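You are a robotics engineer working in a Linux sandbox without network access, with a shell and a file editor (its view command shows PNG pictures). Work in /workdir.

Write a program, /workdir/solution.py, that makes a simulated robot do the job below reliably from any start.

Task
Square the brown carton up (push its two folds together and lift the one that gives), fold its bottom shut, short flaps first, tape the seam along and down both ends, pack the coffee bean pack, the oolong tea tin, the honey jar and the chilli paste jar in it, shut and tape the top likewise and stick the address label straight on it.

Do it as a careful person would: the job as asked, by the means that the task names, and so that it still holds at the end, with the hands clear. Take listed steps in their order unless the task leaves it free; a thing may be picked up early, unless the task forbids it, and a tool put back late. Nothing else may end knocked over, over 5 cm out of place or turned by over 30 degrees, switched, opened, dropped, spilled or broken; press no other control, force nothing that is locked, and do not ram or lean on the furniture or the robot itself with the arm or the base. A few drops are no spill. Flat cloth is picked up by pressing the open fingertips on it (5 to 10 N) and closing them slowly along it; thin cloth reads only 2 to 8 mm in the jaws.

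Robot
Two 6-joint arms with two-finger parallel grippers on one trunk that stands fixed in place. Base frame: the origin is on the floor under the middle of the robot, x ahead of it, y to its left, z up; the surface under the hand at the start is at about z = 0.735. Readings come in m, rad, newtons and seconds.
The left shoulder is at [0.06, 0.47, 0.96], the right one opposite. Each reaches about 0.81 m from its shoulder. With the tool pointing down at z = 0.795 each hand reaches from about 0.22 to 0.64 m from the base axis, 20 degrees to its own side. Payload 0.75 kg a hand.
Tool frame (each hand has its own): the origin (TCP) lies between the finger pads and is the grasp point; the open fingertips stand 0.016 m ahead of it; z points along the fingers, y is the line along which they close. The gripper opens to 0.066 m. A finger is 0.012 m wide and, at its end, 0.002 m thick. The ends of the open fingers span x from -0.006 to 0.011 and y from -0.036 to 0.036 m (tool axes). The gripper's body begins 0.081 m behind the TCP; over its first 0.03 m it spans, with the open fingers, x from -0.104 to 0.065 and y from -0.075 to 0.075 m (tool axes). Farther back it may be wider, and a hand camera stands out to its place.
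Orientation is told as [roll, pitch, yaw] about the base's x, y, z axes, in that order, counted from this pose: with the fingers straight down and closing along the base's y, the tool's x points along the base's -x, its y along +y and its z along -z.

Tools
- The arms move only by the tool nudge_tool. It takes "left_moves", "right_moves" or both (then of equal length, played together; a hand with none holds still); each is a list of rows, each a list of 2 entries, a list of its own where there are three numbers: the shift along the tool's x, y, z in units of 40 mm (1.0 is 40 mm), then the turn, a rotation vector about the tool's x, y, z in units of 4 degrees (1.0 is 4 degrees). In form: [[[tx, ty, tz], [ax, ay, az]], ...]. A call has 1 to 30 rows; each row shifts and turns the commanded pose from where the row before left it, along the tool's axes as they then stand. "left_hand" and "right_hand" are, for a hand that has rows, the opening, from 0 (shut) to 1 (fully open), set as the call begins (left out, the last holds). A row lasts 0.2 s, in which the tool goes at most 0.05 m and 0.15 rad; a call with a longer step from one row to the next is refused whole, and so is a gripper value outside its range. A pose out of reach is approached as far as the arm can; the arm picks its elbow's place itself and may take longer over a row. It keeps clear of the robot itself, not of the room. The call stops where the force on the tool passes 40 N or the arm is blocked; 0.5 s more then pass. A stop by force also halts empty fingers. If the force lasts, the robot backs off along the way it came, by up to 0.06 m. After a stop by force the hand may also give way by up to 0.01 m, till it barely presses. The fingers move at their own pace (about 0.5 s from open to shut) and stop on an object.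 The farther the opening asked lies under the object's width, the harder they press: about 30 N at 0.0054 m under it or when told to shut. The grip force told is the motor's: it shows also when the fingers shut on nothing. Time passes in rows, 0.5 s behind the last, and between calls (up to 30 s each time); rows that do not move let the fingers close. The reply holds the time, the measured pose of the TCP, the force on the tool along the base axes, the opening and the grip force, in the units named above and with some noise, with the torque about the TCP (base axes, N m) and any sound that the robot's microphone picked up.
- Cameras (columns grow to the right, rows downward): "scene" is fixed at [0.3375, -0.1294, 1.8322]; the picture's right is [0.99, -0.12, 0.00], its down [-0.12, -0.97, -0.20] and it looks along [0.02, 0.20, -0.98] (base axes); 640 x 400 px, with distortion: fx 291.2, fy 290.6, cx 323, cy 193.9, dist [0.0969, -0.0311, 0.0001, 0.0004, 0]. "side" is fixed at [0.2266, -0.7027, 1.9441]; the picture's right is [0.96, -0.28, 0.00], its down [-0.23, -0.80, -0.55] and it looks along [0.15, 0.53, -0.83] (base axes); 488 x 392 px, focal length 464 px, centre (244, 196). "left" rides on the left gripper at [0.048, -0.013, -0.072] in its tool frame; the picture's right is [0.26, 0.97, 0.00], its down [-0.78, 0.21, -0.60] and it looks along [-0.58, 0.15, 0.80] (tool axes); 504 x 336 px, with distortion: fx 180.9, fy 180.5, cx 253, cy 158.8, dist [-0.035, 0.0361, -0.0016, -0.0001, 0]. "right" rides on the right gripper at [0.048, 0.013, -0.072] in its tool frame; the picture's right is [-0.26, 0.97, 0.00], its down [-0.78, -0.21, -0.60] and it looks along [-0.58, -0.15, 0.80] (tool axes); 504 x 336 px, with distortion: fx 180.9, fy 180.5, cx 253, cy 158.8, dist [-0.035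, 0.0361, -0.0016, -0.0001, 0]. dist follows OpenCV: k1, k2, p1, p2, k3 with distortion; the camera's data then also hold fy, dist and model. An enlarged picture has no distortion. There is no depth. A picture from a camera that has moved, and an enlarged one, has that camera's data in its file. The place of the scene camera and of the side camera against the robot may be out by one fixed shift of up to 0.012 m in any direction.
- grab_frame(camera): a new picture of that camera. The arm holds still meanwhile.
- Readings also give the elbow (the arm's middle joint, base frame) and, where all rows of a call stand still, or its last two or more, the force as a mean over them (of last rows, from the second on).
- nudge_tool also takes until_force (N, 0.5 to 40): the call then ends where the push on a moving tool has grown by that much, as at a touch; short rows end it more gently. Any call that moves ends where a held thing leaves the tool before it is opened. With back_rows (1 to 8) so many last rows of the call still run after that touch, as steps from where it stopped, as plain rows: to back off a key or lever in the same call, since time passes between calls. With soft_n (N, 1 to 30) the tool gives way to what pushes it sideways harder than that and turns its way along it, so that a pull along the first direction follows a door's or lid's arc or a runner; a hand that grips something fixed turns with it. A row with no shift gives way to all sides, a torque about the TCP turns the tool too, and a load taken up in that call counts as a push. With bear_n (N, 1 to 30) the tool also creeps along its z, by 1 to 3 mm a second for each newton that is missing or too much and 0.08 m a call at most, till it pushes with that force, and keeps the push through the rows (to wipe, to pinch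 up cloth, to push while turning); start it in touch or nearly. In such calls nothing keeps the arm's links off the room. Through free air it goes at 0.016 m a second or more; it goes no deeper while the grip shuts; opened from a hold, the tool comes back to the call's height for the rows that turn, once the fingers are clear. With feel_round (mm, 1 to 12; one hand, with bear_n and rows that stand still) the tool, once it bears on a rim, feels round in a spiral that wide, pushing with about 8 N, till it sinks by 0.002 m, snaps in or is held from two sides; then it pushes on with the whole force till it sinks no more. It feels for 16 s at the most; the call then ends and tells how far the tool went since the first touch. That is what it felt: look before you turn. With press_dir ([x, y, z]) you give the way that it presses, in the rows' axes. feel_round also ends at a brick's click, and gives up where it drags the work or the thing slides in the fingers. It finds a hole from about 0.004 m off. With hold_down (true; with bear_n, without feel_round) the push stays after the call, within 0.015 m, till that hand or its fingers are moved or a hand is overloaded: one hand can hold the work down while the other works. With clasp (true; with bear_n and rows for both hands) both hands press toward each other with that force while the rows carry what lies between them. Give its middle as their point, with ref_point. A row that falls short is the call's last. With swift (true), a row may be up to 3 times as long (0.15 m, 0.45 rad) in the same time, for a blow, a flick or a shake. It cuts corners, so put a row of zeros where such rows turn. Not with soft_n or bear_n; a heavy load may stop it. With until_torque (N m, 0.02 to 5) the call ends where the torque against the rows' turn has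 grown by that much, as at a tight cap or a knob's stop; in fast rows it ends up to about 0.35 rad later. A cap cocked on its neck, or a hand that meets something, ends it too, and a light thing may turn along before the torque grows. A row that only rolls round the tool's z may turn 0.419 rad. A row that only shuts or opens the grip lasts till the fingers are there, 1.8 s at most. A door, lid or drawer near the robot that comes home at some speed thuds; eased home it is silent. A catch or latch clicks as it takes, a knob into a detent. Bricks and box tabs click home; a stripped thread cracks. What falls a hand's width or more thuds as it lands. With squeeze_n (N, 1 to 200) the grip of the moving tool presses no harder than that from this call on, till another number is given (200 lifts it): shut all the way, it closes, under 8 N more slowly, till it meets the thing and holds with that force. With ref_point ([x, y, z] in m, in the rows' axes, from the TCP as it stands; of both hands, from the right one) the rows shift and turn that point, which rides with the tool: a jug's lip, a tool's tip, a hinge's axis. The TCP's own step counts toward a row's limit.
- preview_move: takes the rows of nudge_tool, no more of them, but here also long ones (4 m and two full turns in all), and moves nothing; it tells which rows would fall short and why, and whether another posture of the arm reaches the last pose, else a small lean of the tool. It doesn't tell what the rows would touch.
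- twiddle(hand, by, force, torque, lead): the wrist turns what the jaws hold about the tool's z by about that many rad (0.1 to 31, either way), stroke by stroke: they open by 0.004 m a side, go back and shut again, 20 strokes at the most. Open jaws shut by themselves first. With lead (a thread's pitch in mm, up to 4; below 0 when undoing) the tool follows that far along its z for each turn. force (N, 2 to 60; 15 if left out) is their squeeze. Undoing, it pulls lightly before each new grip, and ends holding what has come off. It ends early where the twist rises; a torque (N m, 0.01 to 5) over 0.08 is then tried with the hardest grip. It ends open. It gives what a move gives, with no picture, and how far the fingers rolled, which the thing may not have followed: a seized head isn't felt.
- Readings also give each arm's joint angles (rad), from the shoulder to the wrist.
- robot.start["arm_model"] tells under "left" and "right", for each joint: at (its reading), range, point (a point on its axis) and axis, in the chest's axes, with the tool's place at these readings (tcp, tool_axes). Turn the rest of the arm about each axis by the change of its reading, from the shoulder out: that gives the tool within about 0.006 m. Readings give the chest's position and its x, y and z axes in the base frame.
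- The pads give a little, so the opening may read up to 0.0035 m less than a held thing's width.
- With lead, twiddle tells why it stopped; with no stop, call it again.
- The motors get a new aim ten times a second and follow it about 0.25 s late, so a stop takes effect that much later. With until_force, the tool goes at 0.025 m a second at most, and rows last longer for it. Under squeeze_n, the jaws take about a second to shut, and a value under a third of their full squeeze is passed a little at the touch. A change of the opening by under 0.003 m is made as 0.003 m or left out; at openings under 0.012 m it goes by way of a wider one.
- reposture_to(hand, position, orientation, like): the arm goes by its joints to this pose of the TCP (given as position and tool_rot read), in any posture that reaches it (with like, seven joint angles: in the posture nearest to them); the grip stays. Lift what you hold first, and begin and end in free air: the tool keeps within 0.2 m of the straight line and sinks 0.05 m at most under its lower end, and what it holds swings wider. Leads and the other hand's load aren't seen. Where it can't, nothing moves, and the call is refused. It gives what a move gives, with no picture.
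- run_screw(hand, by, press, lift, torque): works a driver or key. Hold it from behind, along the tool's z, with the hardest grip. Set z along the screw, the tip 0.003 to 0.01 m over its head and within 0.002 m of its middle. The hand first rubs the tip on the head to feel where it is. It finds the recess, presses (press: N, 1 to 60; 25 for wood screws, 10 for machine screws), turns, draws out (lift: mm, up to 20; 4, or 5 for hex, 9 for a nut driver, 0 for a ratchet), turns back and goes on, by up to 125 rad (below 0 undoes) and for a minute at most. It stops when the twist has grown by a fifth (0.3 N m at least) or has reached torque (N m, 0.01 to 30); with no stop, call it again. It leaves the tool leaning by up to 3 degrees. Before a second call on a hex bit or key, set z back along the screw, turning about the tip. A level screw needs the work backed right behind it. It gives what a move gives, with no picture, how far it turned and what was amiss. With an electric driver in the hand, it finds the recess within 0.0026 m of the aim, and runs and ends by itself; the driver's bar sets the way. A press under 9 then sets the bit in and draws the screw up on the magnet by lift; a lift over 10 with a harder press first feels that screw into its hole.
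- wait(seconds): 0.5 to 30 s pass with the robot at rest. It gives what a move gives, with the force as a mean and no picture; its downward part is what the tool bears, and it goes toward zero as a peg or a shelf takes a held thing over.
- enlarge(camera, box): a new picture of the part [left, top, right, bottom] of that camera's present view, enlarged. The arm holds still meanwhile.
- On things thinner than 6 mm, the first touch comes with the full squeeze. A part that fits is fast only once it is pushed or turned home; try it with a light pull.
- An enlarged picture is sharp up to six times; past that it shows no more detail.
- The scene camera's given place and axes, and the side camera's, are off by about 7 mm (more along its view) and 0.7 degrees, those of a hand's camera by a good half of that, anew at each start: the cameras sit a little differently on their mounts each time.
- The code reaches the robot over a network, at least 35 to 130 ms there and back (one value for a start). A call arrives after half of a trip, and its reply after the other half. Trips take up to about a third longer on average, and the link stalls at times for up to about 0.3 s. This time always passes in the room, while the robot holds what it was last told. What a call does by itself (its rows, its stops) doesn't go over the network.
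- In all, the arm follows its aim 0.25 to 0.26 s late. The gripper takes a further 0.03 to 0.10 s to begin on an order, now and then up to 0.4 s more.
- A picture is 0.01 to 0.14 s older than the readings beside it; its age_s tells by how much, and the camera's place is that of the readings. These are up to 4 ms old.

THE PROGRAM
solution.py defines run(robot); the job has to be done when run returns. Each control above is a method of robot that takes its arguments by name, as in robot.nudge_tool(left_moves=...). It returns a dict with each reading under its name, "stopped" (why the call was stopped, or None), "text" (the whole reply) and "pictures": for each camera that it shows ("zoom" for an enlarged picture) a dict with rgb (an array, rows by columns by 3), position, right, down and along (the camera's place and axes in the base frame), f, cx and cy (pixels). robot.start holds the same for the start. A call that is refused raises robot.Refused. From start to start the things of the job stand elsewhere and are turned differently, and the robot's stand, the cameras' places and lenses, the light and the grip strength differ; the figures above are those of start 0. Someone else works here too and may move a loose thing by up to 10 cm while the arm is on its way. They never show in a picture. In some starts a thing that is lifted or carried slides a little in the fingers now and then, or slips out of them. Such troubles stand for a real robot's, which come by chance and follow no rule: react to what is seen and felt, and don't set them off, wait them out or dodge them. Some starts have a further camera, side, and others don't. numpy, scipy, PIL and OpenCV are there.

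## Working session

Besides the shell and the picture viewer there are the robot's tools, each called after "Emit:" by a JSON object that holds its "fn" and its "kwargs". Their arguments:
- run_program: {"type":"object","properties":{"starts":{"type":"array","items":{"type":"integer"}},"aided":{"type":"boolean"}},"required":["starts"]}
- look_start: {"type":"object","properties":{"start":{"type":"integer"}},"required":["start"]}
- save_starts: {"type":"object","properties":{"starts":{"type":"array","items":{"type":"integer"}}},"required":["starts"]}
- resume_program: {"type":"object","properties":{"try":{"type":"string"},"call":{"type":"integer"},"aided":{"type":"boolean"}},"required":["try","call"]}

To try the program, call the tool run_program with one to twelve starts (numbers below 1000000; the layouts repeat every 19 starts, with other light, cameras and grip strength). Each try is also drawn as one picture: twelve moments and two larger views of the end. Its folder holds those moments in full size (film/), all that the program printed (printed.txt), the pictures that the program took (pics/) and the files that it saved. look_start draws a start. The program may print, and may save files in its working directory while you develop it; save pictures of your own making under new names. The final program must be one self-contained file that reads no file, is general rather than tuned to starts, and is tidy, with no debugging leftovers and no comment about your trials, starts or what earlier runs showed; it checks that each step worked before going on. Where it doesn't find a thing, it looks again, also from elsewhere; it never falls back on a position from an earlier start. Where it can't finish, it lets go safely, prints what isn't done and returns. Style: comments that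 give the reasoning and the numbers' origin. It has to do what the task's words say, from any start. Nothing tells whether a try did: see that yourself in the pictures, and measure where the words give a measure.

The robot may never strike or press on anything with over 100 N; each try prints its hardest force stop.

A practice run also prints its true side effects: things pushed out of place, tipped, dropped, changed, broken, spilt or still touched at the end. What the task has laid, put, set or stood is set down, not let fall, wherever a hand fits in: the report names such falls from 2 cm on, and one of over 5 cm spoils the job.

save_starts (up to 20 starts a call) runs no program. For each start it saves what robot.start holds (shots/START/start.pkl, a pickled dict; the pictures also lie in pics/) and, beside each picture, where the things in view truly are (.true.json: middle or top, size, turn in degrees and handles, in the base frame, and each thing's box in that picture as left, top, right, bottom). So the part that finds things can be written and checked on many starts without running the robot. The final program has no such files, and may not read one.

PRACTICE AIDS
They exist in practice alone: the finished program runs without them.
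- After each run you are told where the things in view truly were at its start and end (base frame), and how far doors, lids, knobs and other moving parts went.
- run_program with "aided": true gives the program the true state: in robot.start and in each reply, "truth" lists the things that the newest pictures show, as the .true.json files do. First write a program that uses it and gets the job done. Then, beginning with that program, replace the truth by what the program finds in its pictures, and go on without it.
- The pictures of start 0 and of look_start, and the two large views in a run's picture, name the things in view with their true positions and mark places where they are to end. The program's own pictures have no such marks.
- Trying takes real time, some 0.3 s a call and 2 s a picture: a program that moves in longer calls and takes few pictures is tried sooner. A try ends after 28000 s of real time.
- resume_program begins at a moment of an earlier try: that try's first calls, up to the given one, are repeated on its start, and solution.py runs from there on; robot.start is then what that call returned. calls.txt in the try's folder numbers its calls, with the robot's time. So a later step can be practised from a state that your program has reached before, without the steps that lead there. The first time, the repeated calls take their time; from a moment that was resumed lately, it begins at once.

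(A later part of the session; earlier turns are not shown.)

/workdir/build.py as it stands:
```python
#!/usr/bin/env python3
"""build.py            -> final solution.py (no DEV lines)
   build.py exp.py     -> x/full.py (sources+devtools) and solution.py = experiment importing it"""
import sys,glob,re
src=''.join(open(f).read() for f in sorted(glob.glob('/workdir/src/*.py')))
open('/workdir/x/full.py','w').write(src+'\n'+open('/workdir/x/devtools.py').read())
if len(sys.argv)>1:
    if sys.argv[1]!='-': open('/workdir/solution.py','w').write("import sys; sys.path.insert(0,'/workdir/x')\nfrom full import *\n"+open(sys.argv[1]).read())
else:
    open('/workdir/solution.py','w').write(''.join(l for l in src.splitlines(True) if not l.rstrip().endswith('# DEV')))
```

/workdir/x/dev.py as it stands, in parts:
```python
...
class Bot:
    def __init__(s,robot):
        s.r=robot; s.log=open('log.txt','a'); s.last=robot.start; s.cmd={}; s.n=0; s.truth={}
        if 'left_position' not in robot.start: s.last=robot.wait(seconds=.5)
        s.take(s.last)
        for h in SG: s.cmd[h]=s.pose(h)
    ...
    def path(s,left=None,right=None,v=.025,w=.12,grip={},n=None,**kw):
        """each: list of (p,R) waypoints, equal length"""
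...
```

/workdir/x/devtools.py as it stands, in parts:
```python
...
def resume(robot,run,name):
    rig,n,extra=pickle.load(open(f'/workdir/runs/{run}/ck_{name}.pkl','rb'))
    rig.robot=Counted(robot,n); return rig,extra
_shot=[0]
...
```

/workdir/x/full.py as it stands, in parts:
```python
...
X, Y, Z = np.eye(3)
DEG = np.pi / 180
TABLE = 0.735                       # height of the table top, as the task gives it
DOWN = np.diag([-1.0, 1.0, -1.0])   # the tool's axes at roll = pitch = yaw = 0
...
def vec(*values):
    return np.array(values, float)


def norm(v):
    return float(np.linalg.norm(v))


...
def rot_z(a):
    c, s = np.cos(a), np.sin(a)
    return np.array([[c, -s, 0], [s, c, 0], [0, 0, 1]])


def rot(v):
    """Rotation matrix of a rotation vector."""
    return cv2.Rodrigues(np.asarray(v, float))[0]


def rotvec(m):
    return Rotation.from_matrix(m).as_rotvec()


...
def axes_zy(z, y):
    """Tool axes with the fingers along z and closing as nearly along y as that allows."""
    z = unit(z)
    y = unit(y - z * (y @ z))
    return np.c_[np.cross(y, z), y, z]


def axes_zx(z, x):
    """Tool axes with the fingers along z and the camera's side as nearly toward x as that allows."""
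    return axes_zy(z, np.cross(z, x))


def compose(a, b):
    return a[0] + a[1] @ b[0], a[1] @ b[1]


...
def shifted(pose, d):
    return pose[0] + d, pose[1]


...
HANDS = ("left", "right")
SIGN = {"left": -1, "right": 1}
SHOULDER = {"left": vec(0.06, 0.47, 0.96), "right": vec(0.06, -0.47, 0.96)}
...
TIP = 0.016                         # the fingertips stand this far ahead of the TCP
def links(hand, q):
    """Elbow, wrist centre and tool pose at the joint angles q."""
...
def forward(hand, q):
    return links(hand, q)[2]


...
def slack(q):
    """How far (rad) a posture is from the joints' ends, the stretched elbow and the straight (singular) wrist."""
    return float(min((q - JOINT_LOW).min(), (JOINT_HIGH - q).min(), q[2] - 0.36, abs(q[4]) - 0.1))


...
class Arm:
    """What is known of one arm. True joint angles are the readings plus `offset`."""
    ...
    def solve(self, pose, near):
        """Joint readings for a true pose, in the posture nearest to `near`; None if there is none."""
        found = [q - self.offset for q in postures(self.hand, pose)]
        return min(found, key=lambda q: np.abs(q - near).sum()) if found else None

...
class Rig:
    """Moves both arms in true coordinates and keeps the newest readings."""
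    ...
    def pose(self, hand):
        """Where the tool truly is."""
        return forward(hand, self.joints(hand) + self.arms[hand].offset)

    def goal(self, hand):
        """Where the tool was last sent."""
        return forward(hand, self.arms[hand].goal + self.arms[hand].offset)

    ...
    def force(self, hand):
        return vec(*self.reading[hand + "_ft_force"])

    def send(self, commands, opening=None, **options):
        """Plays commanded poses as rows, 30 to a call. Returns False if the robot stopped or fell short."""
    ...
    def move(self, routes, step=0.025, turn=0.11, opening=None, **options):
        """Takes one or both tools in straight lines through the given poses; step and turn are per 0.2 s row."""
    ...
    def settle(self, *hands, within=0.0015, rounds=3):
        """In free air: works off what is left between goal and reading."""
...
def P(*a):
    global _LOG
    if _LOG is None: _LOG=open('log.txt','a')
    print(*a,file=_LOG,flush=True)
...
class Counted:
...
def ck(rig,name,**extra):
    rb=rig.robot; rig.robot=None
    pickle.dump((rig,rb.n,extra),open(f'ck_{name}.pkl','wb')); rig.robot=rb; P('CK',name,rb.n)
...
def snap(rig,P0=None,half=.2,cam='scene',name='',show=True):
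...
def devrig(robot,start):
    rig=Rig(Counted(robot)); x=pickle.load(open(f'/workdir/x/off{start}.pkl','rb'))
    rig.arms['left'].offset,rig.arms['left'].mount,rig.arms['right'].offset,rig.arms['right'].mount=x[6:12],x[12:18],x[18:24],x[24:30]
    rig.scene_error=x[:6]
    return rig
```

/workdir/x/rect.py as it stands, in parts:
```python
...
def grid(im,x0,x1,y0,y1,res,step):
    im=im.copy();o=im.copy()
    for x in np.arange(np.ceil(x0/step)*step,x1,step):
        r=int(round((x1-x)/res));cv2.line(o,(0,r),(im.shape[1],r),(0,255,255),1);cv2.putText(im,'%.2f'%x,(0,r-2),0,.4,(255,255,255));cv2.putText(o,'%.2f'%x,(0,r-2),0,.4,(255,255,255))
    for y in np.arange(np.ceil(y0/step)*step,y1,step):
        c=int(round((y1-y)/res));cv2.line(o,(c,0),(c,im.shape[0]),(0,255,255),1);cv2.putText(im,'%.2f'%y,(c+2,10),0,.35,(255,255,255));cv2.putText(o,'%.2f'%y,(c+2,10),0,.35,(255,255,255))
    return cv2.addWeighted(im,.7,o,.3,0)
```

```bash
cd /workdir; cat > e1.py <<'EOF'
import full
full.log_move=lambda *a:None
def run(robot):
    rig=devrig(robot,7)
    c=rig.robot.truth['brown carton'];e1=rot_z(c['yaw']*DEG)@X; e2=np.cross(Z,e1); O=vec(*c['centre'][:2],TABLE)-e1*.11
    M=O+e1*.18+Z*.05
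    CL=vec(.005,.033,TIP)
    def RR(p,t):
        R=axes_zx(-Z*np.cos(t*DEG)-e1*np.sin(t*DEG),-e2); return p-R@vec(0,-.033,TIP),R
    def RL(p,t=28,psi=45,lean=0):
        n=rot_z(psi*DEG)@e1
        R=rot(-e2*lean*DEG)@axes_zy(-Z*np.cos(t*DEG)+n*np.sin(t*DEG),-n); return p-R@CL,R
    def tips():
        l=rig.pose('left');r=rig.pose('right')
        a=l[0]+l[1]@CL-O;b=r[0]+r[1]@vec(0,-.033,TIP)-O
        return np.round([a@e1*1e3,a[2]*1e3,b@e1*1e3,b[2]*1e3],1),rig.force('left'),rig.force('right')
    def show(tag):
        T=rig.robot.truth;c=T['brown carton'];P('  ',tag,*tips(),T['left wall']['now'],c['foot_top_z'],round((vec(*c['centre'])-O)@e1-.11,3),c['yaw'],rig.reading['stopped'])
        return T['left wall']['now']
    rig.move({'left':RL(O-e1*.012+Z*.13),'right':RR(O+e1*.38+Z*.13,15)})
    rig.move({'left':RL(O-e1*.012+Z*.03),'right':RR(O+e1*.38+Z*.03,15)})
    rig.move({'left':RL(O-e1*.01+Z*.003),'right':RR(O+e1*.378+Z*.008,15)},step=.005);rig.settle('left','right',within=.0007,rounds=4)
    show('down'); ck(rig,'down',O=O,e1=e1)
    def at(th,s,dl,dr,tl=(),tr=15,lz=.003):
        return RL(O+e1*(s+dl)+Z*lz,*tl),RR(O+e1*(s+.22)+Z*.0035+(e1*np.cos(th*DEG)+Z*np.sin(th*DEG))*(.15-dr),tr)
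    for a in ((2,0,.004,.004),(2,0,.012,.012),(7,0,.013,.013),(12,0,.013,.013),(20,0,.011,.011),(30,.02,.01,.01,(28,65,5)),(45,.05,.008,.008,(25,85,18),20),(60,.08,.006,.007,(20,90,25),25),(70,.08,.004,.007,(15,90,32),30)):
        l,r=at(*a); rig.move({'left':l,'right':r},step=.006); th=show(a[:4])
        if a[0]==45: snap(rig,M); snap(rig,M,cam='side')
        if a[0]==20 and th<8: return
    snap(rig,M,cam='side'); ck(rig,'open',O=O,e1=e1)
    rig.move({'left':[RL(O+e1*.06+Z*.01,15,90,32),RL(O+e1*.03+Z*.14,15,90,40)]}); show('left away')
    for th in (80,90,100,90,80,100,115,100,85,115,130,110,90,75):
        rig.move({'right':at(th,.08,0,.006,(),30)[1]},step=.008); show(th)
    p=rig.goal('right'); rig.move({'right':shifted(p,e1*.03+Z*.05)}); show('off'); rig.robot.wait(seconds=3); snap(rig,M,cam='side')
    ck(rig,'end',O=O,e1=e1)
EOF
./build.py e1.py
```

```text
(no output)
```

Emit:
{"fn": "run_program", "kwargs": {"starts": [7], "aided": true}}

```text
start 7: the program crashed; ended at 6 s after 2 calls; force stops 0; side effects: none; picture: runs/015_start7/film.png
truly, at the start (base frame, m): brown carton middle [0.361, 0.13, 0.737], turned -91.0 degrees; coffee bean pack middle [0.369, 0.528, 0.779], turned -28.0 degrees; brown carton inside top [0.316, 0.131, 0.813], turned -91.0 degrees; oolong tea tin middle [0.449, 0.486, 0.776], turned -28.0 degrees; honey jar middle [0.327, 0.449, 0.771], turned -28.0 degrees; chilli paste jar middle [0.406, 0.406, 0.765], turned -28.0 degrees; address label middle [0.394, -0.356, 0.81], turned -90.0 degrees; label feeder middle [0.42, -0.356, 0.772], turned -90.0 degrees; red tape gun middle [0.419, -0.195, 0.764], turned 4.0 degrees; flat produce tray middle [0.388, 0.467, 0.742], turned -28.0 degrees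; brown carton left bottom flap middle [0.276, 0.166, 0.743], turned to 0.0 degrees (shut 90.0, open 0.0); brown carton left wall middle [0.361, 0.165, 0.743], turned to 2.0 degrees (shut 90.0, open 0.0); brown carton front bottom flap middle [0.272, 0.131, 0.737], turned to 0.0 degrees (shut 90.0, open 0.0)
truly, at the end (base frame, m): brown carton middle [0.361, 0.13, 0.737], turned -91.0 degrees; coffee bean pack middle [0.369, 0.528, 0.779], turned -28.0 degrees; brown carton inside top [0.316, 0.131, 0.813], turned -91.0 degrees; oolong tea tin middle [0.449, 0.486, 0.776], turned -28.0 degrees; honey jar middle [0.327, 0.449, 0.771], turned -28.0 degrees; chilli paste jar middle [0.406, 0.406, 0.765], turned -28.0 degrees; address label middle [0.394, -0.356, 0.81], turned -90.0 degrees; brown carton left wall middle [0.361, 0.165, 0.743], turned to 2.0 degrees (shut 90.0, open 0.0); brown carton back wall middle [0.357, -0.02, 0.746], turned to 178.0 degrees (shut 90.0, open 0.0); brown carton left top flap middle [0.446, 0.163, 0.743], turned to 0.0 degrees (shut 90.0, open 0.0); red tape gun middle [0.419, -0.195, 0.764], turned 4.0 degrees; brown carton left bottom flap middle [0.276, 0.166, 0.743], turned to 0.0 degrees (shut 90.0, open 0.0); brown carton back bottom flap middle [0.268, -0.018, 0.746], turned to 0.0 degrees (shut 90.0, open 0.0); brown carton front top flap middle [0.449, 0.128, 0.737], turned to 0.0 degrees (shut 90.0, open 0.0); brown carton back top flap middle [0.446, -0.022, 0.746], turned to 0.0 degrees (shut 90.0, open 0.0); brown carton front bottom flap middle [0.272, 0.131, 0.737], turned to 0.0 degrees (shut 90.0, open 0.0)
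truly, parts that move: brown carton left bottom flap turns from 90 (shut) to 0 (open) degrees: 0 at the start, 0 to 0 on the way, 0 at the end; brown carton left wall turns from 90 (shut) to 0 (open) degrees: 2 at the start, 2 to 2 on the way, 2 at the end; brown carton front bottom flap turns from 90 (shut) to 0 (open) degrees: 0 at the start, 0 to 0 on the way, 0 at the end; brown carton right wall turns from 90 (shut) to 0 (open) degrees: 2 at the start, 2 to 2 on the way, 2 at the end; brown carton back wall turns from 90 (shut) to 0 (open) degrees: 178 at the start, 178 to 178 on the way, 178 at the end; brown carton left top flap turns from 90 (shut) to 0 (open) degrees: 0 at the start, 0 to 0 on the way, 0 at the end; brown carton back bottom flap turns from 90 (shut) to 0 (open) degrees: 0 at the start, 0 to 0 on the way, 0 at the end; brown carton back top flap turns from 90 (shut) to 0 (open) degrees: 0 at the start, 0 to 0 on the way, 0 at the end
Traceback (most recent call last):
  File "solution.py", line 24, in run
    rig.move({'left':RL(O-e1*.01+Z*.003),'right':RR(O+e1*.378+Z*.008,15)},step=.005);rig.settle('left','right',within=.0007,rounds=4)
    ~~~~~~~~^^^^^^^^^^^^^^^^^^^^^^^^^^^^^^^^^^^^^^^^^^^^^^^^^^^^^^^^^^^^^^^^^^^^^^^^
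  File "/workdir/x/full.py", line 265, in move
    raise Trouble(f"the {hand} arm cannot reach along the way it needs")
full.Trouble: the left arm cannot reach along the way it needs
```

```bash
cd /workdir; ./L
```

```text
/workdir/runs/015_start7
    ~~~~~~~~^^^^^^^^^^^^^^^^^^^^^^^^^^^^^^^^^^^^^^^^^^^^^^^^^^^^^^^^^^^^^^^^^^^^^^^^
  File "/workdir/x/full.py", line 265, in move
    raise Trouble(f"the {hand} arm cannot reach along the way it needs")
full.Trouble: the left arm cannot reach along the way it needsgrep: /workdir/runs/015_start7/log.txt: No such file or directory
```

```bash
cd /workdir; cat >> x/devtools.py <<'EOF'
class Fake:
    "kinematic stand-in for dry runs of experiments"
    Refused=type('Refused',(Exception,),{})
    def __init__(s,start):
        s.start=pickle.load(open(f'/workdir/shots/{start}/start.pkl','rb')); tr={}
        import glob
        for f in glob.glob(f'/workdir/shots/{start}/pics/*.true.json'):
            d=json.load(open(f))
            for t in (d if isinstance(d,list) else d.get('things',d)): tr[t['name']]=t
        s.start['truth']=list(tr.values()); s.r=dict(s.start); s.r['text']=''; s.r['stopped']=None; s.rig=None; s.rows=0
    def _go(s,**kw):
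        r=dict(s.r)
        for h in HANDS: r[h+'_joint angles']=np.insert(Fake.rig.arms[h].goal,2,0)
        s.rows+=max(len(kw.get('left_moves',[])),len(kw.get('right_moves',[])))
        for k in ('left_moves','right_moves'):
            for a,b in kw.get(k,[]):
                if norm(a)*.04>.05 or norm(b)*4*DEG>.15: print('ROW TOO LONG',k,a,b)
        return r
    nudge_tool=reposture_to=wait=_go
    def grab_frame(s,camera): return dict(pictures={camera:s.start['pictures'].get(camera,s.start['pictures']['scene'])})
    def enlarge(s,camera,box): return dict(pictures={'zoom':s.start['pictures']['scene']})
_init=Rig.__init__
def _init2(s,*a): _init(s,*a); Fake.rig=s
Rig.__init__=_init2
_track=Arm.track
def _track2(s,poses,start):
    out=_track(s,poses,start)
    if out is None and os.environ.get('DRY'):
        for i,p in enumerate(poses):
            q=s.solve(p,start)
            if q is None or slack(q)<.04 or np.abs(q-start).max()>.7: print('TRACK FAIL',s.hand,i,len(poses),p[0],'z',p[1][:,2],'q',q,'from',start); break
            start=q
    return out
Arm.track=_track2
EOF
sed -i 's/    rig.robot=Counted(robot,n); return rig,extra/    rig.robot=Counted(robot,n); Fake.rig=rig; return rig,extra/' x/devtools.py
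cat > dry <<'EOF'
#!/bin/bash
# dry START : kinematic dry run of solution.py
mkdir -p /tmp/dry; cd /tmp/dry; rm -f *; DRY=1 python3 -c "
import runpy,sys; sys.path.insert(0,'/workdir/x'); import full
f=full.Fake($1); runpy.run_path('/workdir/solution.py')['run'](f); print('dry ok, rows',f.rows)" 2>&1 | tail -${2:-4}
EOF
chmod +x dry; sed -i "s/if a\[0\]==20 and th<8: return/if a[0]==20 and th<8 and not os.environ.get('DRY'): return/" e1.py; ./build.py e1.py; ./dry 7 12 | grep -E "FAIL|ok|Err"
```

```text
    f=full.Fake(7); runpy.run_path('/workdir/solution.py')['run'](f); print('dry ok, rows',f.rows)
TRACK FAIL left 3 6 [0.3817 0.2386 0.7766] z [ 0.3261 -0.3377 -0.8829] q [ 0.5736  0.3665  2.2871  1.5027  0.1384 -0.1099] from [0.5727 0.3513 2.288  1.3756 0.141  0.0172]
```

```bash
cd /workdir; sed -i 's/CL=vec(.005,.033,TIP)/CL=vec(-.005,.033,TIP)/; s/n=rot_z(psi\*DEG)@e1/n=rot_z(-psi*DEG)@e1/' e1.py; ./build.py e1.py; ./dry 7 12 | grep -E "FAIL|ok|Err|LONG"
```

```text
dry ok, rows 147
```

Emit:
{"fn": "run_program", "kwargs": {"starts": [7], "aided": true}}

```text
start 7: the program ran to its end; ended at 16 s after 12 calls; force stops 0; side effects: none; picture: runs/016_start7/film.png
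truly, at the start (base frame, m): brown carton middle [0.361, 0.13, 0.737], turned -91.0 degrees; coffee bean pack middle [0.369, 0.528, 0.779], turned -28.0 degrees; brown carton inside top [0.316, 0.131, 0.813], turned -91.0 degrees; oolong tea tin middle [0.449, 0.486, 0.776], turned -28.0 degrees; honey jar middle [0.327, 0.449, 0.771], turned -28.0 degrees; chilli paste jar middle [0.406, 0.406, 0.765], turned -28.0 degrees; address label middle [0.394, -0.356, 0.81], turned -90.0 degrees; label feeder middle [0.42, -0.356, 0.772], turned -90.0 degrees; red tape gun middle [0.419, -0.195, 0.764], turned 4.0 degrees; flat produce tray middle [0.388, 0.467, 0.742], turned -28.0 degrees; brown carton left bottom flap middle [0.276, 0.166, 0.743], turned to 0.0 degrees (shut 90.0, open 0.0); brown carton left wall middle [0.361, 0.165, 0.743], turned to 2.0 degrees (shut 90.0, open 0.0); brown carton front bottom flap middle [0.272, 0.131, 0.737], turned to 0.0 degrees (shut 90.0, open 0.0)
truly, at the end (base frame, m): brown carton middle [0.362, 0.119, 0.737], turned -90.0 degrees; coffee bean pack middle [0.369, 0.528, 0.779], turned -28.0 degrees; brown carton inside top [0.317, 0.12, 0.813], turned -90.0 degrees; oolong tea tin middle [0.449, 0.486, 0.776], turned -28.0 degrees; honey jar middle [0.327, 0.449, 0.771], turned -28.0 degrees; chilli paste jar middle [0.406, 0.406, 0.765], turned -28.0 degrees; address label middle [0.394, -0.356, 0.81], turned -90.0 degrees; brown carton left wall middle [0.362, 0.155, 0.743], turned to 2.0 degrees (shut 90.0, open 0.0); brown carton back wall middle [0.361, -0.03, 0.746], turned to 178.0 degrees (shut 90.0, open 0.0); brown carton left bottom flap middle [0.277, 0.155, 0.743], turned to 0.0 degrees (shut 90.0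, open 0.0); brown carton back bottom flap middle [0.272, -0.03, 0.746], turned to 0.0 degrees (shut 90.0, open 0.0); brown carton front bottom flap middle [0.273, 0.12, 0.737], turned to 0.0 degrees (shut 90.0, open 0.0); brown carton left top flap middle [0.447, 0.154, 0.743], turned to 0.0 degrees (shut 90.0, open 0.0); brown carton back top flap middle [0.45, -0.031, 0.746], turned to 0.0 degrees (shut 90.0, open 0.0); brown carton front top flap middle [0.451, 0.119, 0.737], turned to 0.0 degrees (shut 90.0, open 0.0); red tape gun middle [0.419, -0.2, 0.764], turned 0.0 degrees
truly, parts that move: brown carton left bottom flap turns from 90 (shut) to 0 (open) degrees: 0 at the start, 0 to 0 on the way, 0 at the end; brown carton left wall turns from 90 (shut) to 0 (open) degrees: 2 at the start, 2 to 2 on the way, 2 at the end; brown carton front bottom flap turns from 90 (shut) to 0 (open) degrees: 0 at the start, 0 to 0 on the way, 0 at the end; brown carton right wall turns from 90 (shut) to 0 (open) degrees: 2 at the start, 2 to 2 on the way, 2 at the end; brown carton back wall turns from 90 (shut) to 0 (open) degrees: 178 at the start, 178 to 178 on the way, 178 at the end; brown carton back bottom flap turns from 90 (shut) to 0 (open) degrees: 0 at the start, 0 to 0 on the way, 0 at the end; brown carton back top flap turns from 90 (shut) to 0 (open) degrees: 0 at the start, 0 to 0 on the way, 0 at the end; brown carton left top flap turns from 90 (shut) to 0 (open) degrees: 0 at the start, 0 to 0 on the way, 0 at the end
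```

```bash
cd /workdir; ./L
```

```text
/workdir/runs/016_start7
   down [-10.8   2.3 377.9   6.9] [ 0.8 -1.   0.7] [-1.2 -0.9 -0.1] 2.0 [0.735, 0.738] 0.0 -91.0 None
CK down 7
   (2, 0, 0.004, 0.004) [ -0.2   3.6 367.3  12.6] [-3.2  3.3  0.8] [-2.3 -3.1  0.8] 2.0 [0.735, 0.739] 0.002 -91.0 None
   (2, 0, 0.012, 0.012) [  7.9   3.7 359.5  12.9] [-2.7  3.8  0.7] [-2.6 -2.8  1.6] 2.0 [0.735, 0.739] 0.01 -90.0 None
   (7, 0, 0.013, 0.013) [  8.3   3.  356.1  24. ] [-2.4  3.1  2.3] [ 1.7  0.7 -2.1] 2.0 [0.735, 0.738] 0.01 -90.0 None
   (12, 0, 0.013, 0.013) [  8.5   3.1 355.3  34.1] [-3.3  2.9  1.3] [ 0.5  0.4 -2.5] 2.0 [0.735, 0.738] 0.01 -90.0 None
   (20, 0, 0.011, 0.011) [  8.3   3.1 352.5  52.3] [-1.  -0.2  0.8] [-0.4  0.2 -2.3] 2.0 [0.735, 0.738] 0.011 -90.0 None
```

```bash
cd /workdir; cp e1.py x/e_square.py; cat > e1.py <<'EOF'
import full
full.log_move=lambda *a:None
def run(robot):
    rig=Rig(Counted(robot)); rng=np.random.default_rng(1); out=[]
    def go(qs,n=1,tag=''):
        cm={}
        for h in HANDS:
            a=rig.arms[h]; cm[h]=[forward(h,a.goal+(qs[h]-a.goal)*(i+1)/n) for i in range(n)]; a.goal=qs[h]
        rig.send(cm); out.append((tag,{h:qs[h].copy() for h in HANDS},{k:v for k,v in rig.reading.items() if k not in('pictures','truth')}))
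    for r,z,t in ((.3,.95,0),(.45,.92,-10),(.62,.92,50),(.72,1.05,80)):
        q0={}
        for h in HANDS:
            d=rot_z(SIGN[h]*.25)@X; R=axes_zy(-Z*np.cos(t*DEG)+rot_z(SIGN[h]*.75)@X*np.sin(t*DEG),Y)
            q0[h]=rig.arms[h].solve((vec(*(SHOULDER[h]+d*r)[:2],z),R),rig.arms[h].goal)
        go(q0,25,'big')
        s=vec(1,1,1,1,1,1)
        for a in [4]+list(4-.4*np.arange(1,9))+[-4]+list(-4+.4*np.arange(1,9)):
            go({h:q0[h]+s*a*DEG for h in HANDS},3 if abs(a)==4 else 1,'step')
        rig.reading=robot.wait(seconds=3); out.append(('wait',out[-1][1],{k:v for k,v in rig.reading.items() if k not in('pictures','truth')}))
        for i in range(6): go({h:q0[h]+rng.uniform(-5,5,6)*DEG for h in HANDS},5,'rand')
    pickle.dump(out,open('fr.pkl','wb'))
EOF
./build.py e1.py; ./dry 7 12 | grep -E "FAIL|ok|Err|LONG"; ./dry 0 12 | grep -E "FAIL|ok|Err|LONG"
```

```text
dry ok, rows 308
dry ok, rows 308
```

Emit:
{"fn": "run_program", "kwargs": {"starts": [7,0]}}

```text
start 7: the program ran to its end; ended at 135 s after 104 calls; force stops 0; side effects: none; picture: runs/017_start7/film.png
truly, at the start (base frame, m): brown carton middle [0.361, 0.13, 0.737], turned -91.0 degrees; coffee bean pack middle [0.369, 0.528, 0.779], turned -28.0 degrees; brown carton inside top [0.316, 0.131, 0.813], turned -91.0 degrees; oolong tea tin middle [0.449, 0.486, 0.776], turned -28.0 degrees; honey jar middle [0.327, 0.449, 0.771], turned -28.0 degrees; chilli paste jar middle [0.406, 0.406, 0.765], turned -28.0 degrees; address label middle [0.394, -0.356, 0.81], turned -90.0 degrees; label feeder middle [0.42, -0.356, 0.772], turned -90.0 degrees; red tape gun middle [0.419, -0.195, 0.764], turned 4.0 degrees; flat produce tray middle [0.388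, 0.467, 0.742], turned -28.0 degrees; brown carton left bottom flap middle [0.276, 0.166, 0.743], turned to 0.0 degrees (shut 90.0, open 0.0); brown carton left wall middle [0.361, 0.165, 0.743], turned to 2.0 degrees (shut 90.0, open 0.0); brown carton front bottom flap middle [0.272, 0.131, 0.737], turned to 0.0 degrees (shut 90.0, open 0.0)
truly, at the end (base frame, m): brown carton middle [0.361, 0.13, 0.737], turned -91.0 degrees; coffee bean pack middle [0.369, 0.528, 0.779], turned -28.0 degrees; brown carton inside top [0.316, 0.131, 0.813], turned -91.0 degrees; oolong tea tin middle [0.449, 0.486, 0.776], turned -28.0 degrees; honey jar middle [0.327, 0.449, 0.771], turned -28.0 degrees; chilli paste jar middle [0.406, 0.406, 0.765], turned -28.0 degrees; address label middle [0.394, -0.356, 0.81], turned -90.0 degrees; carton leaflet middle [0.752, 0.138, 0.868], turned -96.0 degrees; brown carton left top flap middle [0.446, 0.163, 0.743], turned to 0.0 degrees (shut 90.0, open 0.0)
truly, parts that move: brown carton left bottom flap turns from 90 (shut) to 0 (open) degrees: 0 at the start, 0 to 0 on the way, 0 at the end; brown carton left wall turns from 90 (shut) to 0 (open) degrees: 2 at the start, 2 to 2 on the way, 2 at the end; brown carton front bottom flap turns from 90 (shut) to 0 (open) degrees: 0 at the start, 0 to 0 on the way, 0 at the end; brown carton left top flap turns from 90 (shut) to 0 (open) degrees: 0 at the start, 0 to 0 on the way, 0 at the end; brown carton front top flap turns from 90 (shut) to 0 (open) degrees: 0 at the start, 0 to 0 on the way, 0 at the end; brown carton right wall turns from 90 (shut) to 0 (open) degrees: 2 at the start, 2 to 2 on the way, 2 at the end; brown carton back top flap turns from 90 (shut) to 0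 (open) degrees: 0 at the start, 0 to 0 on the way, 0 at the end

start 0: the program ran to its end; ended at 134 s after 104 calls; force stops 0; side effects: none; picture: runs/017_start0/film.png
truly, at the start (base frame, m): brown carton middle [0.418, 0.085, 0.737], turned -91.0 degrees; coffee bean pack middle [0.379, 0.392, 0.779], turned 102.0 degrees; brown carton inside top [0.373, 0.085, 0.813], turned -91.0 degrees; oolong tea tin middle [0.36, 0.48, 0.776], turned 102.0 degrees; honey jar middle [0.467, 0.41, 0.771], turned 102.0 degrees; chilli paste jar middle [0.448, 0.498, 0.765], turned 102.0 degrees; address label middle [0.444, -0.406, 0.81], turned -90.0 degrees; flat produce tray middle [0.413, 0.445, 0.742], turned 102.0 degrees; brown carton back bottom flap middle [0.327, -0.064, 0.746], turned to 0.0 degrees (shut 90.0, open 0.0); brown carton front bottom flap middle [0.329, 0.086, 0.737], turned to 0.0 degrees (shut 90.0, open 0.0); brown carton back wall middle [0.416, -0.065, 0.746], turned to 178.0 degrees (shut 90.0, open 0.0); brown carton left bottom flap middle [0.334, 0.121, 0.743], turned to 0.0 degrees (shut 90.0, open 0.0); brown carton left wall middle [0.419, 0.12, 0.743], turned to 2.0 degrees (shut 90.0, open 0.0); brown carton back top flap middle [0.504, -0.067, 0.746], turned to 0.0 degrees (shut 90.0, open 0.0); brown carton front top flap middle [0.507, 0.083, 0.737], turned to 0.0 degrees (shut 90.0, open 0.0); brown carton left top flap middle [0.504, 0.118, 0.743], turned to 0.0 degrees (shut 90.0, open 0.0)
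truly, at the end (base frame, m): brown carton middle [0.418, 0.085, 0.737], turned -91.0 degrees; coffee bean pack middle [0.379, 0.392, 0.779], turned 102.0 degrees; brown carton inside top [0.373, 0.085, 0.813], turned -91.0 degrees; oolong tea tin middle [0.36, 0.48, 0.776], turned 102.0 degrees; honey jar middle [0.467, 0.41, 0.771], turned 102.0 degrees; chilli paste jar middle [0.448, 0.498, 0.765], turned 102.0 degrees; address label middle [0.444, -0.406, 0.81], turned -90.0 degrees; carton leaflet middle [0.852, 0.071, 0.868], turned -77.0 degrees; brown carton left top flap middle [0.504, 0.118, 0.743], turned to 0.0 degrees (shut 90.0, open 0.0); red tape gun middle [0.455, -0.247, 0.764], turned -4.0 degrees; brown carton front top flap middle [0.507, 0.083, 0.737], turned to 0.0 degrees (shut 90.0, open 0.0); label feeder middle [0.47, -0.406, 0.772], turned -90.0 degrees
truly, parts that move: brown carton back bottom flap turns from 90 (shut) to 0 (open) degrees: 0 at the start, 0 to 0 on the way, 0 at the end; brown carton front bottom flap turns from 90 (shut) to 0 (open) degrees: 0 at the start, 0 to 0 on the way, 0 at the end; brown carton back wall turns from 90 (shut) to 0 (open) degrees: 178 at the start, 178 to 178 on the way, 178 at the end; brown carton left bottom flap turns from 90 (shut) to 0 (open) degrees: 0 at the start, 0 to 0 on the way, 0 at the end; brown carton left wall turns from 90 (shut) to 0 (open) degrees: 2 at the start, 2 to 2 on the way, 2 at the end; brown carton back top flap turns from 90 (shut) to 0 (open) degrees: 0 at the start, 0 to 0 on the way, 0 at the end; brown carton front top flap turns from 90 (shut) to 0 (open) degrees: 0 at the start, 0 to 0 on the way, 0 at the end; brown carton left top flap turns from 90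 (shut) to 0 (open) degrees: 0 at the start, 0 to 0 on the way, 0 at the end
```

```bash
cd /workdir; cat > x/fr.py <<'EOF'
import sys; sys.path.insert(0,'/workdir/x')
from full import *
import glob,matplotlib; matplotlib.use('Agg'); import matplotlib.pyplot as plt
fig,ax=plt.subplots(4,1,figsize=(15,11))
for i,(f,h) in enumerate([(f,h) for f in sorted(glob.glob('runs/017*/fr.pkl')) for h in HANDS]):
    D=pickle.load(open(f,'rb'))
    E=np.array([(d[1][h]-np.delete(d[2][h+'_joint angles'],2))/DEG for d in D])
    for j in range(6): ax[i].plot(E[:,j],'.-',label=str(j))
    ax[i].grid(); ax[i].set_title(f+h); ax[i].set_ylim(-2.5,1.5)
ax[0].legend(); plt.tight_layout(); plt.savefig('v/m.png',dpi=80)
print(D[3][2]['left_joint angles'],D[3][2]['left_position'])
EOF
python3 x/fr.py
```

```text
Traceback (most recent call last):
  File "/workdir/x/fr.py", line 3, in <module>
    import glob,matplotlib; matplotlib.use('Agg'); import matplotlib.pyplot as plt
    ^^^^^^^^^^^^^^^^^^^^^^
ModuleNotFoundError: No module named 'matplotlib'
```

```bash
cd /workdir; cat > x/plot.py <<'EOF'
import cv2,numpy as np
COL=[(200,0,0),(0,0,230),(0,150,0),(0,140,255),(200,0,200),(120,120,0),(0,0,0),(128,128,128)]
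def panel(Y,lo,hi,title='',W=1200,H=230,step=.5,x=None):
    im=np.full((H,W,3),255,np.uint8); Y=np.asarray(Y,float).reshape(len(Y),-1)
    x=np.arange(len(Y)) if x is None else np.asarray(x); px=40+(x-x.min())/(np.ptp(x)+1e-9)*(W-50)
    for g in np.arange(np.ceil(lo/step)*step,hi,step):
        y=int((hi-g)/(hi-lo)*H); cv2.line(im,(35,y),(W,y),(220,220,220)); cv2.putText(im,f'{g:g}',(0,y+4),0,.35,(0,0,0))
    for j in range(Y.shape[1]):
        p=np.c_[px,np.clip((hi-Y[:,j])/(hi-lo)*H,-5,H+5)].astype(np.int32); cv2.polylines(im,[p],False,COL[j],1)
        for a in p: cv2.circle(im,tuple(map(int,a)),2,COL[j],-1)
    cv2.putText(im,title,(50,12),0,.45,(0,0,0)); return im
def save(ps,f='/workdir/v/m.png'): cv2.imwrite(f,np.vstack(ps))
EOF
cat > x/fr.py <<'EOF'
import sys; sys.path.insert(0,'/workdir/x')
from full import *
import glob; from plot import *
ps=[]
for i,(f,h) in enumerate([(f,h) for f in sorted(glob.glob('runs/017*/fr.pkl')) for h in HANDS]):
    D=pickle.load(open(f,'rb'))
    E=np.array([(d[1][h]-np.delete(d[2][h+'_joint angles'],2))/DEG for d in D])
    ps.append(panel(E,-2.8,1.5,f+h+' blue0 red1 green2 orange3 magenta4 teal5'))
save(ps)
print(D[3][2]['left_joint angles'],D[3][2]['left_position'])
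EOF
python3 x/fr.py
```

```text
[0.311, -0.056, 0.0, 2.145, 0.059, 1.239, 0.307] [0.3104, 0.3777, 0.9186]
```

View /workdir/v/m.png

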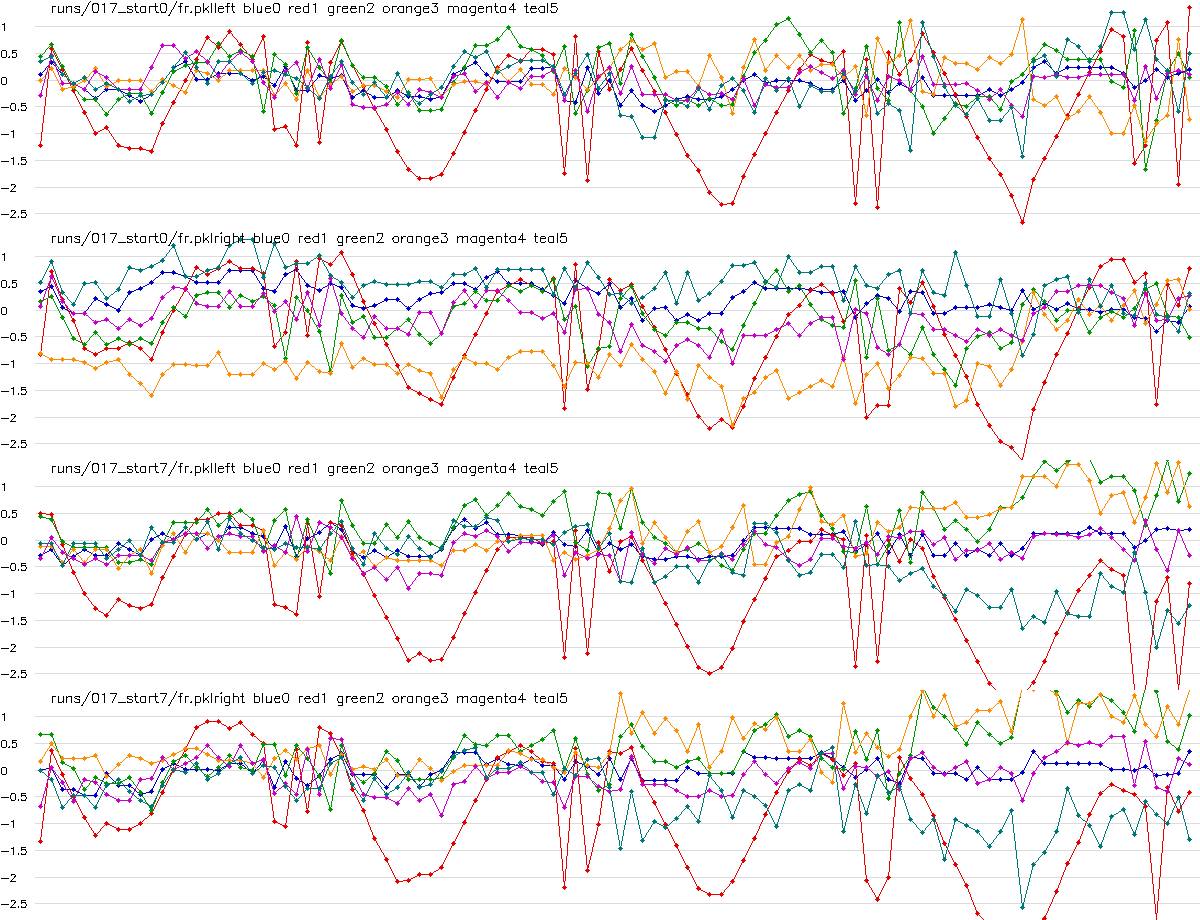

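```bash
cd /workdir; cat > x/fr2.py <<'EOF'
import sys; sys.path.insert(0,'/workdir/x')
from full import *
import glob; from plot import *
for f in sorted(glob.glob('runs/017*/fr.pkl')):
  D=pickle.load(open(f,'rb'))
  for h in HANDS:
    dp=[];dr=[]
    for d in D:
        q=np.delete(d[2][h+'_joint angles'],2); p,R=forward(h,q)
        dp.append(p-d[2][h+'_position']); dr.append(rotvec(R@(Rotation.from_euler('xyz',d[2][h+'_tool_rot']).as_matrix()@DOWN).T))
    print(f,h,np.mean(dp,0)*1e3,np.std(dp,0)*1e3,np.mean(dr,0)/DEG,np.std(dr,0)/DEG)
D=pickle.load(open(f,'rb'))
for d in D[26:46]: print(d[0],np.round(d[1]['right']/DEG,2),np.round(np.delete(d[2]['right_joint angles'],2)/DEG,2),d[2]['right_position'],d[2]['right_tool_rot'],d[2]['right_ft_force'])
EOF
python3 x/fr2.py; python3 -c "
import pickle;s=pickle.load(open('/workdir/shots/7/start.pkl','rb'));print(s['arm_model']['right'])"
```

```text
runs/017_start0/fr.pkl left [ 0.4005 -0.1631 -0.419 ] [0.2279 0.3429 0.4219] [ 0.0258  0.0273 -0.0405] [0.0562 0.0654 0.0656]
runs/017_start0/fr.pkl right [ 0.4108  0.1414 -0.4142] [0.2386 0.3414 0.3773] [-0.0293  0.0311  0.0306] [0.0521 0.0612 0.07  ]
runs/017_start7/fr.pkl left [ 0.3801 -0.1801 -0.3377] [0.2498 0.3687 0.3587] [ 0.0287  0.0247 -0.0428] [0.0576 0.0721 0.0619]
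runs/017_start7/fr.pkl right [ 0.3591  0.1426 -0.3898] [0.2303 0.3681 0.3703] [-0.0279  0.0324  0.036 ] [0.0548 0.0673 0.057 ]
big [16.31 27.56 78.16 -4.5  83.26 16.75] [16.1  26.87 78.9  -4.41 82.68 16.62] [0.4947, -0.3605, 0.9217] [-0.114, 0.122, -0.002] [-3.6, -1.2, -0.6]
step [20.31 31.56 82.16 -0.5  87.26 20.75] [20.   31.28 81.7  -0.8  86.69 20.51] [0.4518, -0.3306, 0.8801] [-0.138, 0.316, -0.028] [-0.5, -0.2, 1.0]
step [19.91 31.16 81.76 -0.9  86.86 20.35] [20.   31.51 81.82 -0.92 86.92 20.63] [0.4504, -0.3314, 0.8786] [-0.143, 0.323, -0.032] [-2.3, -0.4, -0.6]
step [19.51 30.76 81.36 -1.3  86.46 19.95] [19.6  31.51 81.59 -1.38 86.92 20.51] [0.453, -0.335, 0.8792] [-0.148, 0.315, -0.033] [-1.7, -0.5, -1.0]
step [19.11 30.36 80.96 -1.7  86.06 19.55] [19.19 31.63 81.02 -1.72 86.57 19.71] [0.4576, -0.3373, 0.8806] [-0.143, 0.304, -0.024] [-1.9, -0.6, -0.8]
step [18.71 29.96 80.56 -2.1  85.66 19.15] [19.02 31.63 80.21 -2.29 86.17 19.6 ] [0.4642, -0.3394, 0.883] [-0.145, 0.283, -0.023] [1.9, 1.1, -1.5]
step [18.31 29.56 80.16 -2.5  85.26 18.75] [18.39 31.63 79.98 -2.41 85.89 19.08] [0.4677, -0.3432, 0.8836] [-0.142, 0.274, -0.023] [0.2, -0.1, -2.4]
step [17.91 29.16 79.76 -2.9  84.86 18.35] [17.99 31.23 79.93 -2.81 85.2  18.39] [0.4721, -0.3463, 0.8863] [-0.136, 0.255, -0.014] [-0.1, 0.3, -1.5]
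step [17.51 28.76 79.36 -3.3  84.46 17.95] [17.82 30.71 79.53 -3.5  85.03 18.28] [0.4768, -0.3493, 0.8914] [-0.14, 0.232, -0.014] [0.8, 0.2, -1.2]
step [17.11 28.36 78.96 -3.7  84.06 17.55] [17.19 30.31 79.13 -3.72 84.51 17.82] [0.4823, -0.3529, 0.8958] [-0.136, 0.211, -0.012] [0.7, -0.3, -1.4]
step [12.31 23.56 74.16 -8.5  79.26 12.75] [12.32 25.38 74.31 -8.31 80.1  12.78] [0.5342, -0.3959, 0.9571] [-0.14, -0.033, 0.018] [1.7, -0.2, -1.1]
step [12.71 23.96 74.56 -8.1  79.66 13.15] [12.38 25.32 74.31 -8.08 79.93 12.89] [0.5349, -0.3941, 0.9578] [-0.134, -0.038, 0.018] [1.7, -0.5, -1.1]
step [13.11 24.36 74.96 -7.7  80.06 13.55] [12.78 25.32 74.31 -7.79 80.27 13.18] [0.5327, -0.3896, 0.9577] [-0.131, -0.031, 0.017] [3.0, 0.3, -0.2]
step [13.51 24.76 75.36 -7.3  80.46 13.95] [13.18 25.32 74.89 -7.39 80.39 13.52] [0.5289, -0.3862, 0.9547] [-0.128, -0.02, 0.018] [1.9, 0.4, -0.3]
step [13.91 25.16 75.76 -6.9  80.86 14.35] [13.81 25.32 75.29 -6.99 81.02 14.5 ] [0.5241, -0.3814, 0.9527] [-0.124, -0.003, 0.009] [0.4, 0.8, 0.1]
step [14.31 25.56 76.16 -6.5  81.26 14.75] [14.09 25.32 75.52 -6.59 81.3  14.73] [0.5211, -0.3775, 0.9513] [-0.119, 0.007, 0.009] [-0.5, -0.7, 1.2]
step [14.71 25.96 76.56 -6.1  81.66 15.15] [14.61 25.61 75.92 -6.47 81.7  15.13] [0.5174, -0.3746, 0.9469] [-0.122, 0.024, 0.008] [0.6, 0.1, 1.0]
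step [15.11 26.36 76.96 -5.7  82.06 15.55] [15.01 25.9  76.6  -6.02 81.99 15.41] [0.512, -0.3706, 0.9411] [-0.119, 0.047, 0.009] [1.1, 0.0, 1.0]
step [15.51 26.76 77.36 -5.3  82.46 15.95] [15.3  26.41 76.89 -5.5  82.51 15.99] [0.5077, -0.3667, 0.9358] [-0.117, 0.07, 0.002] [-1.6, -0.8, 0.0]
wait [15.51 26.76 77.36 -5.3  82.46 15.95] [15.41 26.59 76.78 -5.5  82.68 15.99] [0.5068, -0.3665, 0.9338] [-0.121, 0.077, 0.002] [-1.6, -1.1, 0.8]
{'at': [0.0, -0.06824, 0.0, 1.72857, -0.00297, 1.49069, -0.00297], 'range': [[-3.05433, 3.05433], [-1.81514, 1.22173], [0.0, 0.0], [0.03491, 3.10669], [-3.05433, 3.05433], [-1.8326, 2.19911], [-3.05433, 3.05433]], 'point': [[0.06, -0.47, -0.0481], [0.06, -0.47, 0.0], [0.06, -0.47, 0.0], [0.099, -0.47, 0.3034], [0.2982, -0.47, 0.2854], [0.3978, -0.47, 0.2765], [0.3968, -0.4703, 0.1717]], 'axis': [[0.0, 0.0, 1.0], [-0.0001, 1.0, 0.0], [0.0, 0.0, 0.0], [-0.0001, 1.0, 0.0], [0.996, 0.0001, -0.0896], [-0.0003, 1.0, -0.003], [-0.0095, -0.003, -1.0]], 'slides': [False, False, False, False, False, False, False], 'tcp': [0.3959, -0.4706, 0.0768], 'tool_axes': [[-1.0, -0.0024, 0.0088], [-0.0025, 1.0, -0.003], [-0.0087, -0.003, -1.0]]}
```

```bash
cd /workdir; cat > x/fr3.py <<'EOF'
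import sys; sys.path.insert(0,'/workdir/x')
from full import *
import glob
def lev(h,q):
    e,w,(p,R)=links(h,q); d=rot_z(SIGN[h]*q[0])@X; s=SHOULDER[h]
    return (e-s)@d,(w-s)@d,(p-s)@d
for f in sorted(glob.glob('runs/017*/fr.pkl')):
  D=pickle.load(open(f,'rb'))
  for h in HANDS:
    Q=np.array([d[1][h] for d in D]); Mq=np.array([np.delete(d[2][h+'_joint angles'],2) for d in D]); dq=np.diff(Mq,axis=0,prepend=Mq[:1]); W=np.sign(dq)*(abs(dq)>.3*DEG)
    L=np.array([lev(h,q) for q in Q]); L1=(L[:,0]+L[:,1]+L[:,2]*.5)/2; L2=(L[:,1]-L[:,0])+(L[:,2]-L[:,0])*.5
    arm=Arm(h,Q[0])
    def res(x):
        T=(x[:3]*1e-3,rot(x[3:6]*DEG)); C=np.array([arm.solve(compose(T,forward(h,q)),q) for q in Q])
        e=(C-Mq)/DEG-W*x[6:12]
        e[:,1]-=W[:,1]*x[12]*L1+x[13]*L1; e[:,2]-=W[:,2]*x[14]*L2+x[15]*L2
        res.e=e*abs(W); return np.r_[(e*abs(W)).ravel(),x[:6]*.01]
    r=least_squares(res,np.zeros(16),loss='soft_l1',f_scale=.2,diff_step=None); res(r.x)
    print(f[5:16],h,np.round(r.x,2),'rms',np.round(np.sqrt((res.e**2).sum(0)/abs(W).sum(0)),2),np.round([L1.min(),L1.max(),L2.min(),L2.max()],2))
EOF
python3 x/fr3.py
```

```text
017_start0/ left [ 0.64 -0.53  0.52 -0.03 -0.07 -0.08  0.17  0.61  0.94  0.02  0.16  0.14  1.34 -1.57 -1.13 -0.01] rms [0.12 0.31 0.34 0.43 0.23 0.45] [0.21 0.59 0.37 0.53]
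017_start0/ right [ 4.56 18.74  8.52  1.06 -0.24 -0.05  0.1   0.26  0.65  0.13  0.2   0.04  1.89 -1.95 -0.7  -0.58] rms [0.17 0.27 0.26 0.45 0.23 0.31] [0.21 0.59 0.37 0.53]
017_start7/ left [13.31 -6.78  2.12 -0.32 -0.63  0.01  0.17  0.46  0.21  0.1   0.18  0.02  1.43 -2.61  0.36 -1.43] rms [0.1  0.15 0.23 0.27 0.17 0.31] [0.21 0.59 0.37 0.53]
017_start7/ right [23.61  2.01 -0.54  0.07 -1.18 -0.09  0.14  0.55  0.02  0.04  0.22  0.12  1.32 -3.13  0.72 -1.54] rms [0.1  0.21 0.34 0.28 0.23 0.35] [0.21 0.59 0.37 0.53]
```

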